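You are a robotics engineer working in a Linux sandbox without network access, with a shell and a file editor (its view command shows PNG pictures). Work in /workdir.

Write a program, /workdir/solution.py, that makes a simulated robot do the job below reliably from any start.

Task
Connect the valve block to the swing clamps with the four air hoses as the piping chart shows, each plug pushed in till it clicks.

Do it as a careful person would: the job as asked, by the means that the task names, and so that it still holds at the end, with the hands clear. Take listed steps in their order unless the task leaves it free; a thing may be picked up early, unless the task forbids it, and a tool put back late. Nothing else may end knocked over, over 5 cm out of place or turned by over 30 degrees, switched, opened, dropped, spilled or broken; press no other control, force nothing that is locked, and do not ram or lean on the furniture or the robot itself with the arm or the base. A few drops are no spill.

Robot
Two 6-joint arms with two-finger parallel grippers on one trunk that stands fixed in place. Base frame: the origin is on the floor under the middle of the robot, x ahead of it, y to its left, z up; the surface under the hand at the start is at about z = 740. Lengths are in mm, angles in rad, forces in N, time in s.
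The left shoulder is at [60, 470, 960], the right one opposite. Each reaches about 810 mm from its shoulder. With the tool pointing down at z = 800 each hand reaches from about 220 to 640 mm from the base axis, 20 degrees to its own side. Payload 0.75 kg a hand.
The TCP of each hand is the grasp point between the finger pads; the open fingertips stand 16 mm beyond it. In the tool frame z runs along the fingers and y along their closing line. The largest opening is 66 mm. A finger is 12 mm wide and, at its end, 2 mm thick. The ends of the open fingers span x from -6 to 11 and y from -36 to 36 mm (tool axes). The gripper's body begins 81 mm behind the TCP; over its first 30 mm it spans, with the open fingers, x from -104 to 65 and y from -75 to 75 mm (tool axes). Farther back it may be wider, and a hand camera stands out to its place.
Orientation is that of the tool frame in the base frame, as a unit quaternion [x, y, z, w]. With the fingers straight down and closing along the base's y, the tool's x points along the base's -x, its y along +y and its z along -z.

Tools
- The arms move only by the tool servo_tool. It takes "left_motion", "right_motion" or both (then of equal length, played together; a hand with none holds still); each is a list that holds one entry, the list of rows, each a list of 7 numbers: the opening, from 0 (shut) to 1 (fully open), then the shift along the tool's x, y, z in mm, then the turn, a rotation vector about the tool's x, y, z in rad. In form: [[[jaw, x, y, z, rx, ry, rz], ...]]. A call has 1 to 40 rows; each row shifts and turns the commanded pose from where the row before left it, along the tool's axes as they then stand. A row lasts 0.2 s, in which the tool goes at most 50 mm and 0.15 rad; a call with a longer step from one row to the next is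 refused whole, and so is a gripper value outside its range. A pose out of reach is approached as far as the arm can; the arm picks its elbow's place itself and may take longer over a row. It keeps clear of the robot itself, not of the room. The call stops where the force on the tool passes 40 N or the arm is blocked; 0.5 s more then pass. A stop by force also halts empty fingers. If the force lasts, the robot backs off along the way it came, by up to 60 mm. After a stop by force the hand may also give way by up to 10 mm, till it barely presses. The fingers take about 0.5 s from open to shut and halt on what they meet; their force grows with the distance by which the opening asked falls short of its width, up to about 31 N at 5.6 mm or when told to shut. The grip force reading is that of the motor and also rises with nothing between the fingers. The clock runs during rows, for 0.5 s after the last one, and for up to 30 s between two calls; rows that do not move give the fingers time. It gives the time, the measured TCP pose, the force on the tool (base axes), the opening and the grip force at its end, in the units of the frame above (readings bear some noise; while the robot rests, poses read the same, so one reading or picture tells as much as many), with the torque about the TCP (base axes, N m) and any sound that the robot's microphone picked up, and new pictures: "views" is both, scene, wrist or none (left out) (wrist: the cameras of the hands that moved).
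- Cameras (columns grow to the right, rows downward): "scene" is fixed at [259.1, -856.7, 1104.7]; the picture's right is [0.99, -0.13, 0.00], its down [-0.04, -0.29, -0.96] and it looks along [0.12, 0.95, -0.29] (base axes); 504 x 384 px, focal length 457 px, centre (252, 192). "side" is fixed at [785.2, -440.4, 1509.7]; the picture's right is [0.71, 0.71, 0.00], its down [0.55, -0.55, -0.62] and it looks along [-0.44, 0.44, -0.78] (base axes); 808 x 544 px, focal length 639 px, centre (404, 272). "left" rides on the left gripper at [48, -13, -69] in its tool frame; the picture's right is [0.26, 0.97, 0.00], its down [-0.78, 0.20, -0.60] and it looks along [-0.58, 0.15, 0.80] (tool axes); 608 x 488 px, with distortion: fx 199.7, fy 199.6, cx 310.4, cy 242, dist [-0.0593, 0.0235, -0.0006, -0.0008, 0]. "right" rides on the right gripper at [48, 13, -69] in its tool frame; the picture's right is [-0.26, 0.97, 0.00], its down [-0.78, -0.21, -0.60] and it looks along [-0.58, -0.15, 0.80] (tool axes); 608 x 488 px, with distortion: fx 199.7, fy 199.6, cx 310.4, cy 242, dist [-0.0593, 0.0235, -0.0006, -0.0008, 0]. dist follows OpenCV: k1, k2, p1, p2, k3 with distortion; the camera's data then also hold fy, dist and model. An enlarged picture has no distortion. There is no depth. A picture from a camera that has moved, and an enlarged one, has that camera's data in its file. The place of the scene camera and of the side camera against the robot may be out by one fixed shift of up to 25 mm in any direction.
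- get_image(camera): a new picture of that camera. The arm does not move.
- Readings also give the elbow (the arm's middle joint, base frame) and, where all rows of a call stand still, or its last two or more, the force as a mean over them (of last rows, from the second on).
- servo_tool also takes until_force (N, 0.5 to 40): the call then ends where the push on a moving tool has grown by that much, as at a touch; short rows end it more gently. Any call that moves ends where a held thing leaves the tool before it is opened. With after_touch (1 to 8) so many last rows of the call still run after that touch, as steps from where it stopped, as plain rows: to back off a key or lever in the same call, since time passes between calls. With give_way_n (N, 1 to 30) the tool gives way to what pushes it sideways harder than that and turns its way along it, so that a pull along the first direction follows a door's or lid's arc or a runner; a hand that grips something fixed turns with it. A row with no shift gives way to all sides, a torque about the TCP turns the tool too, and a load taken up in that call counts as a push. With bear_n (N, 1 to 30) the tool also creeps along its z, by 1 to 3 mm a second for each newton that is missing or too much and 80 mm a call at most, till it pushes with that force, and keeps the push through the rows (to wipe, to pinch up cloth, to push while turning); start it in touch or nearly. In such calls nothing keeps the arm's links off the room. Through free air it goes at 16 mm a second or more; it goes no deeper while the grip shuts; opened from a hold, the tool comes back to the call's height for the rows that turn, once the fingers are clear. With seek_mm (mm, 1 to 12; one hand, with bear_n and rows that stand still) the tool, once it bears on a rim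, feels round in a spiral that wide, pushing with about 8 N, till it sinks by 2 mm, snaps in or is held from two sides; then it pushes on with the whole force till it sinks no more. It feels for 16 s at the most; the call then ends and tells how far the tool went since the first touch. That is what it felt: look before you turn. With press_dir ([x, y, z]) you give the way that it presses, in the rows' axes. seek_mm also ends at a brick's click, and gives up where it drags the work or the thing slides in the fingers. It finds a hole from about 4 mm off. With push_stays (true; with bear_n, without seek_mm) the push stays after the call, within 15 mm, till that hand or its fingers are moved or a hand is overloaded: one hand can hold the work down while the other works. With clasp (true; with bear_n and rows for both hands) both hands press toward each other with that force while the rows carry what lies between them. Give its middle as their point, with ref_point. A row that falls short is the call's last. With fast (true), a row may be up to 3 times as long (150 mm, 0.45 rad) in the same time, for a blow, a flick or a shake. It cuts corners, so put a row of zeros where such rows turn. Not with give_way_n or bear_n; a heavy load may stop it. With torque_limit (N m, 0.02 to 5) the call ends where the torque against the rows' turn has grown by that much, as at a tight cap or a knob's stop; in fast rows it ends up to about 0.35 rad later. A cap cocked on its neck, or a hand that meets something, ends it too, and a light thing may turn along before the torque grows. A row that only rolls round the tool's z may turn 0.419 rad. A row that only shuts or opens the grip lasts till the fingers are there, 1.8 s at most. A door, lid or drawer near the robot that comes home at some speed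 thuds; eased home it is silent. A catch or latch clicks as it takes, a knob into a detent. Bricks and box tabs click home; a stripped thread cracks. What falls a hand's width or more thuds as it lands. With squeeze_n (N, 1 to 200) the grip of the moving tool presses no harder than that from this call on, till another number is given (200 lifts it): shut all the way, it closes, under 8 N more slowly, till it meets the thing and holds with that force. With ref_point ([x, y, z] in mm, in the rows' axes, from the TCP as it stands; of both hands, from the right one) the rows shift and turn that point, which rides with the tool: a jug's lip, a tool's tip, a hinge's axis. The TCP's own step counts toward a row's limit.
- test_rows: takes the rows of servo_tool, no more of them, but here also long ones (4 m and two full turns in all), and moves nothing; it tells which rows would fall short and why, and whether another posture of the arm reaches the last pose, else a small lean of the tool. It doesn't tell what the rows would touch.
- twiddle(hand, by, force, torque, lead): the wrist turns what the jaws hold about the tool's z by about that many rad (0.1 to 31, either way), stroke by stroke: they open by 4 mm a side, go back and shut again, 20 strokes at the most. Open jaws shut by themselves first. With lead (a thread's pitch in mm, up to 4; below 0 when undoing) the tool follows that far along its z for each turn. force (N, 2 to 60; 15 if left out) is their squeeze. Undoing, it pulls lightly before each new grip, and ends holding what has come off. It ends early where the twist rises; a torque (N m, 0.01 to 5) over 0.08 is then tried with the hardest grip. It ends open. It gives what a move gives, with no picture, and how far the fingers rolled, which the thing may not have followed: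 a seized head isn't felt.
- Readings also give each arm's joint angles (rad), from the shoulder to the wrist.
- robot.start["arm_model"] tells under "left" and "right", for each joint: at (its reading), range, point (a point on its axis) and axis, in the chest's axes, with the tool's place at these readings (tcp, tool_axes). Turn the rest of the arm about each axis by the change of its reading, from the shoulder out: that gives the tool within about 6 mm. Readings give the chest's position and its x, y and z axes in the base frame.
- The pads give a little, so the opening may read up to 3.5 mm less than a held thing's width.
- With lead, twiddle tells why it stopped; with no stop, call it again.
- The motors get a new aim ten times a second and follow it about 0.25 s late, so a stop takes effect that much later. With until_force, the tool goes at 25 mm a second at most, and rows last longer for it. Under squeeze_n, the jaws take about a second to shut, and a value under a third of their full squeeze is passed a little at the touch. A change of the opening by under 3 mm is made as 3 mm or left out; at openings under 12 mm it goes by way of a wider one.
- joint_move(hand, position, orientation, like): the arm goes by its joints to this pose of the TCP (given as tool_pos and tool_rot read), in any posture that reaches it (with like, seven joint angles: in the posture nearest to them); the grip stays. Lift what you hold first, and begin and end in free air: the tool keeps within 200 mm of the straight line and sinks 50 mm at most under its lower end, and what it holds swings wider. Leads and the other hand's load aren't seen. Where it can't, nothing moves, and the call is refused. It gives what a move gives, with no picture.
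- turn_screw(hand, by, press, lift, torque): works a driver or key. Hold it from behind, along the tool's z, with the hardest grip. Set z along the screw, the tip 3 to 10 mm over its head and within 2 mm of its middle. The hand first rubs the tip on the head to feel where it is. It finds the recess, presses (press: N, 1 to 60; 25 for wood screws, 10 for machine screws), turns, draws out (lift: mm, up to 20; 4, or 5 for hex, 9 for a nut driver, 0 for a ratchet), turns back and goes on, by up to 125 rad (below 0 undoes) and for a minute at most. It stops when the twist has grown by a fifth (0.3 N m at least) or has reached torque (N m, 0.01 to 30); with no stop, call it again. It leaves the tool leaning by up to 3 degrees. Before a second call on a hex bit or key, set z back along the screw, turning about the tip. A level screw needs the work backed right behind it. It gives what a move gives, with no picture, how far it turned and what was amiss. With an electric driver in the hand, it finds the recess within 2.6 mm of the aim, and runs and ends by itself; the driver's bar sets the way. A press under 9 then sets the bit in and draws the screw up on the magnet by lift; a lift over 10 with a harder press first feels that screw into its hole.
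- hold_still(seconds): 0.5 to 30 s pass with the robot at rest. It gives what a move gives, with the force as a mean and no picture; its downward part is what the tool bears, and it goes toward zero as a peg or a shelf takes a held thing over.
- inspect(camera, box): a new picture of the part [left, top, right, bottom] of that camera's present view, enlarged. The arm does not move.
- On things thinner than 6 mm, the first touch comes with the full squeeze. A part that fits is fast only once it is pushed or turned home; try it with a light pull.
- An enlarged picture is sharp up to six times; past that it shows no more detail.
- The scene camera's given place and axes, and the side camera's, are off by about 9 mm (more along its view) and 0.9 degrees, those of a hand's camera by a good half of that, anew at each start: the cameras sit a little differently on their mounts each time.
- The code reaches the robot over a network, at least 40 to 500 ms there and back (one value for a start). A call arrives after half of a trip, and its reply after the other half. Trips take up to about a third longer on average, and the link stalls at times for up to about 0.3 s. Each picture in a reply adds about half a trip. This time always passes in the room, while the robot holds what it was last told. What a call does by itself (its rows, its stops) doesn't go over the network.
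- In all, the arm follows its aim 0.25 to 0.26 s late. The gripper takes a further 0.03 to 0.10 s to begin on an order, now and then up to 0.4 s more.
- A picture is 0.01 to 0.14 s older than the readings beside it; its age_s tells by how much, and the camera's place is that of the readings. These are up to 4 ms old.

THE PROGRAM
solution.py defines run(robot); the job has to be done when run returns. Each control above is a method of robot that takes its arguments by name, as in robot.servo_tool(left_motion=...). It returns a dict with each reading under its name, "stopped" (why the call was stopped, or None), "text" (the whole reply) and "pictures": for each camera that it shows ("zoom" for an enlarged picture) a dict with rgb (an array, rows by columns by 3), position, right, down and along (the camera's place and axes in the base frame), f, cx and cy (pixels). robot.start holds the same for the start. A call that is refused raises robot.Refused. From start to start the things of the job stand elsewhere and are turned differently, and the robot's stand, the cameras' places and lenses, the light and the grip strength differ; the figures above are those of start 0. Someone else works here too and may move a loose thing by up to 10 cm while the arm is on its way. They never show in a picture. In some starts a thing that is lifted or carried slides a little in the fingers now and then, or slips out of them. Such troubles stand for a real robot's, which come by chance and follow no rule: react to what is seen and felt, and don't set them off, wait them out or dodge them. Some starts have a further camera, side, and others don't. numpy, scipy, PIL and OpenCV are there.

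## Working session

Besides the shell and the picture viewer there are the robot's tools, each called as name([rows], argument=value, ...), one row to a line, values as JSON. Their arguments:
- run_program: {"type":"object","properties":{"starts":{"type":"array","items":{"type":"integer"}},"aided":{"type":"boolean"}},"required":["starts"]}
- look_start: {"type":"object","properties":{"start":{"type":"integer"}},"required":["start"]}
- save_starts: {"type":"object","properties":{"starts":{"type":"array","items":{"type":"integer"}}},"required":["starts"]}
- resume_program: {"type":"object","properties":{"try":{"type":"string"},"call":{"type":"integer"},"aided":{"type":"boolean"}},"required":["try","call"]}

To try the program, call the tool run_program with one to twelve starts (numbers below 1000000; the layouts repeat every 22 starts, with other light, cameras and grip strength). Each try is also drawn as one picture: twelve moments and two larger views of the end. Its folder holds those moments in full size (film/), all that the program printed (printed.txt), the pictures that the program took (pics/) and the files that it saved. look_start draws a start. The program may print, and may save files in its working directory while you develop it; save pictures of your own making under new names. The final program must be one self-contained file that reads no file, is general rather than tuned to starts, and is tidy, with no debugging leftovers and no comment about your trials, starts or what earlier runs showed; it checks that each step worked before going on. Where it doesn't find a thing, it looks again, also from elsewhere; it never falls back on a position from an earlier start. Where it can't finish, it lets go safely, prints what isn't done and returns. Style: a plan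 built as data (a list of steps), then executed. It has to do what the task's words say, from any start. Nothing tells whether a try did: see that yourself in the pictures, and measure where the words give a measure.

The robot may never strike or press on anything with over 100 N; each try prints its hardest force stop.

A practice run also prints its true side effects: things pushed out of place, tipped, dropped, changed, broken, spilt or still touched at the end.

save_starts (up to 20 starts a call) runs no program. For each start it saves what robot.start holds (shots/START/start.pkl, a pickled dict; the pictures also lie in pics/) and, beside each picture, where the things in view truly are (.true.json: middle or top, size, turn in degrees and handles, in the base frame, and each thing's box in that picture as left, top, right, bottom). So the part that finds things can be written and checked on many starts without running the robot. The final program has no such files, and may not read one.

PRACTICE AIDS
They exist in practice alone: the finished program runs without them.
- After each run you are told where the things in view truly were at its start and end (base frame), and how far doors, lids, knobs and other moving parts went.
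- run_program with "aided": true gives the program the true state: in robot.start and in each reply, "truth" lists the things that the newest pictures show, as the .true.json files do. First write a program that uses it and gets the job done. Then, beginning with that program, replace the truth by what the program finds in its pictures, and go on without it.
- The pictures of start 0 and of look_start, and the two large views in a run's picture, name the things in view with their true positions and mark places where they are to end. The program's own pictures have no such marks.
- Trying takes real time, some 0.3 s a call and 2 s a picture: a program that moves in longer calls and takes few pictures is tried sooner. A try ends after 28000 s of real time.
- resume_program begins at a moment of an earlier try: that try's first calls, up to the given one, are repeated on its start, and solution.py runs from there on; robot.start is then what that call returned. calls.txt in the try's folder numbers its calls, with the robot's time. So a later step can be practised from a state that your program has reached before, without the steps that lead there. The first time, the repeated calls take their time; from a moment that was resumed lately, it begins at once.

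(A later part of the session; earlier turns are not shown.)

View /workdir/v/a.png

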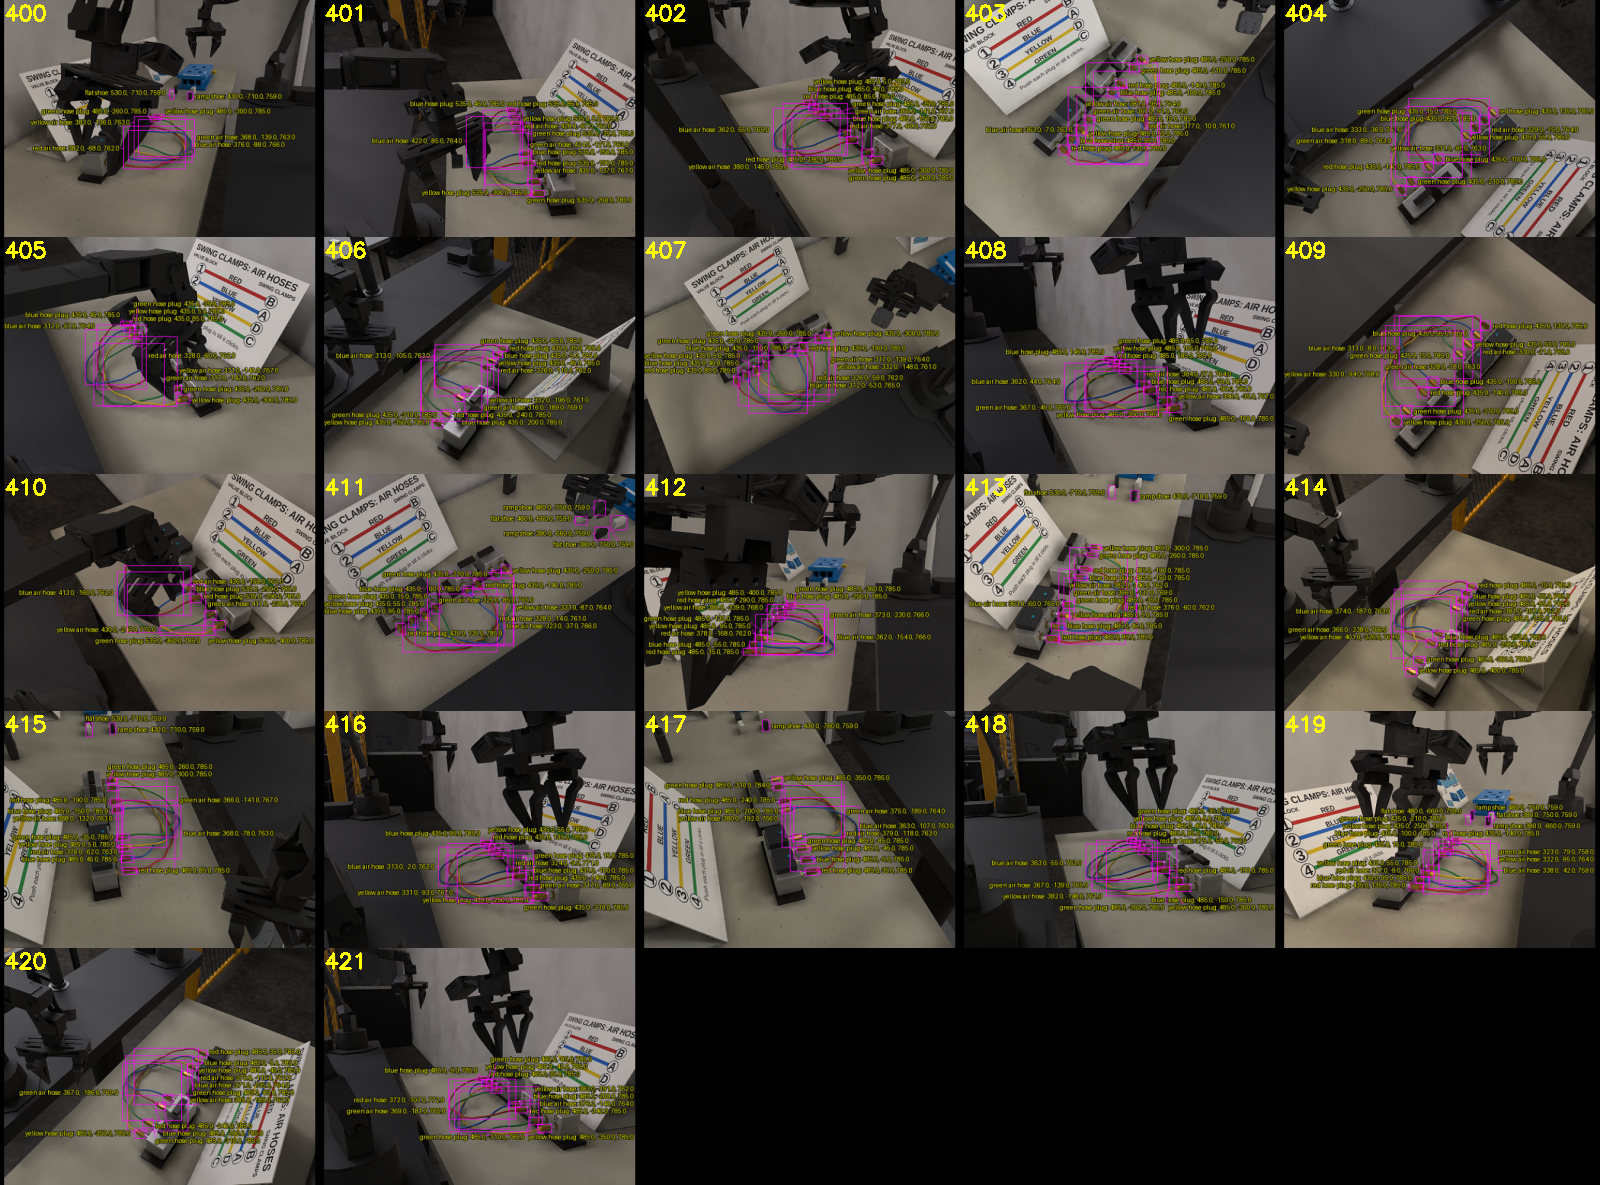

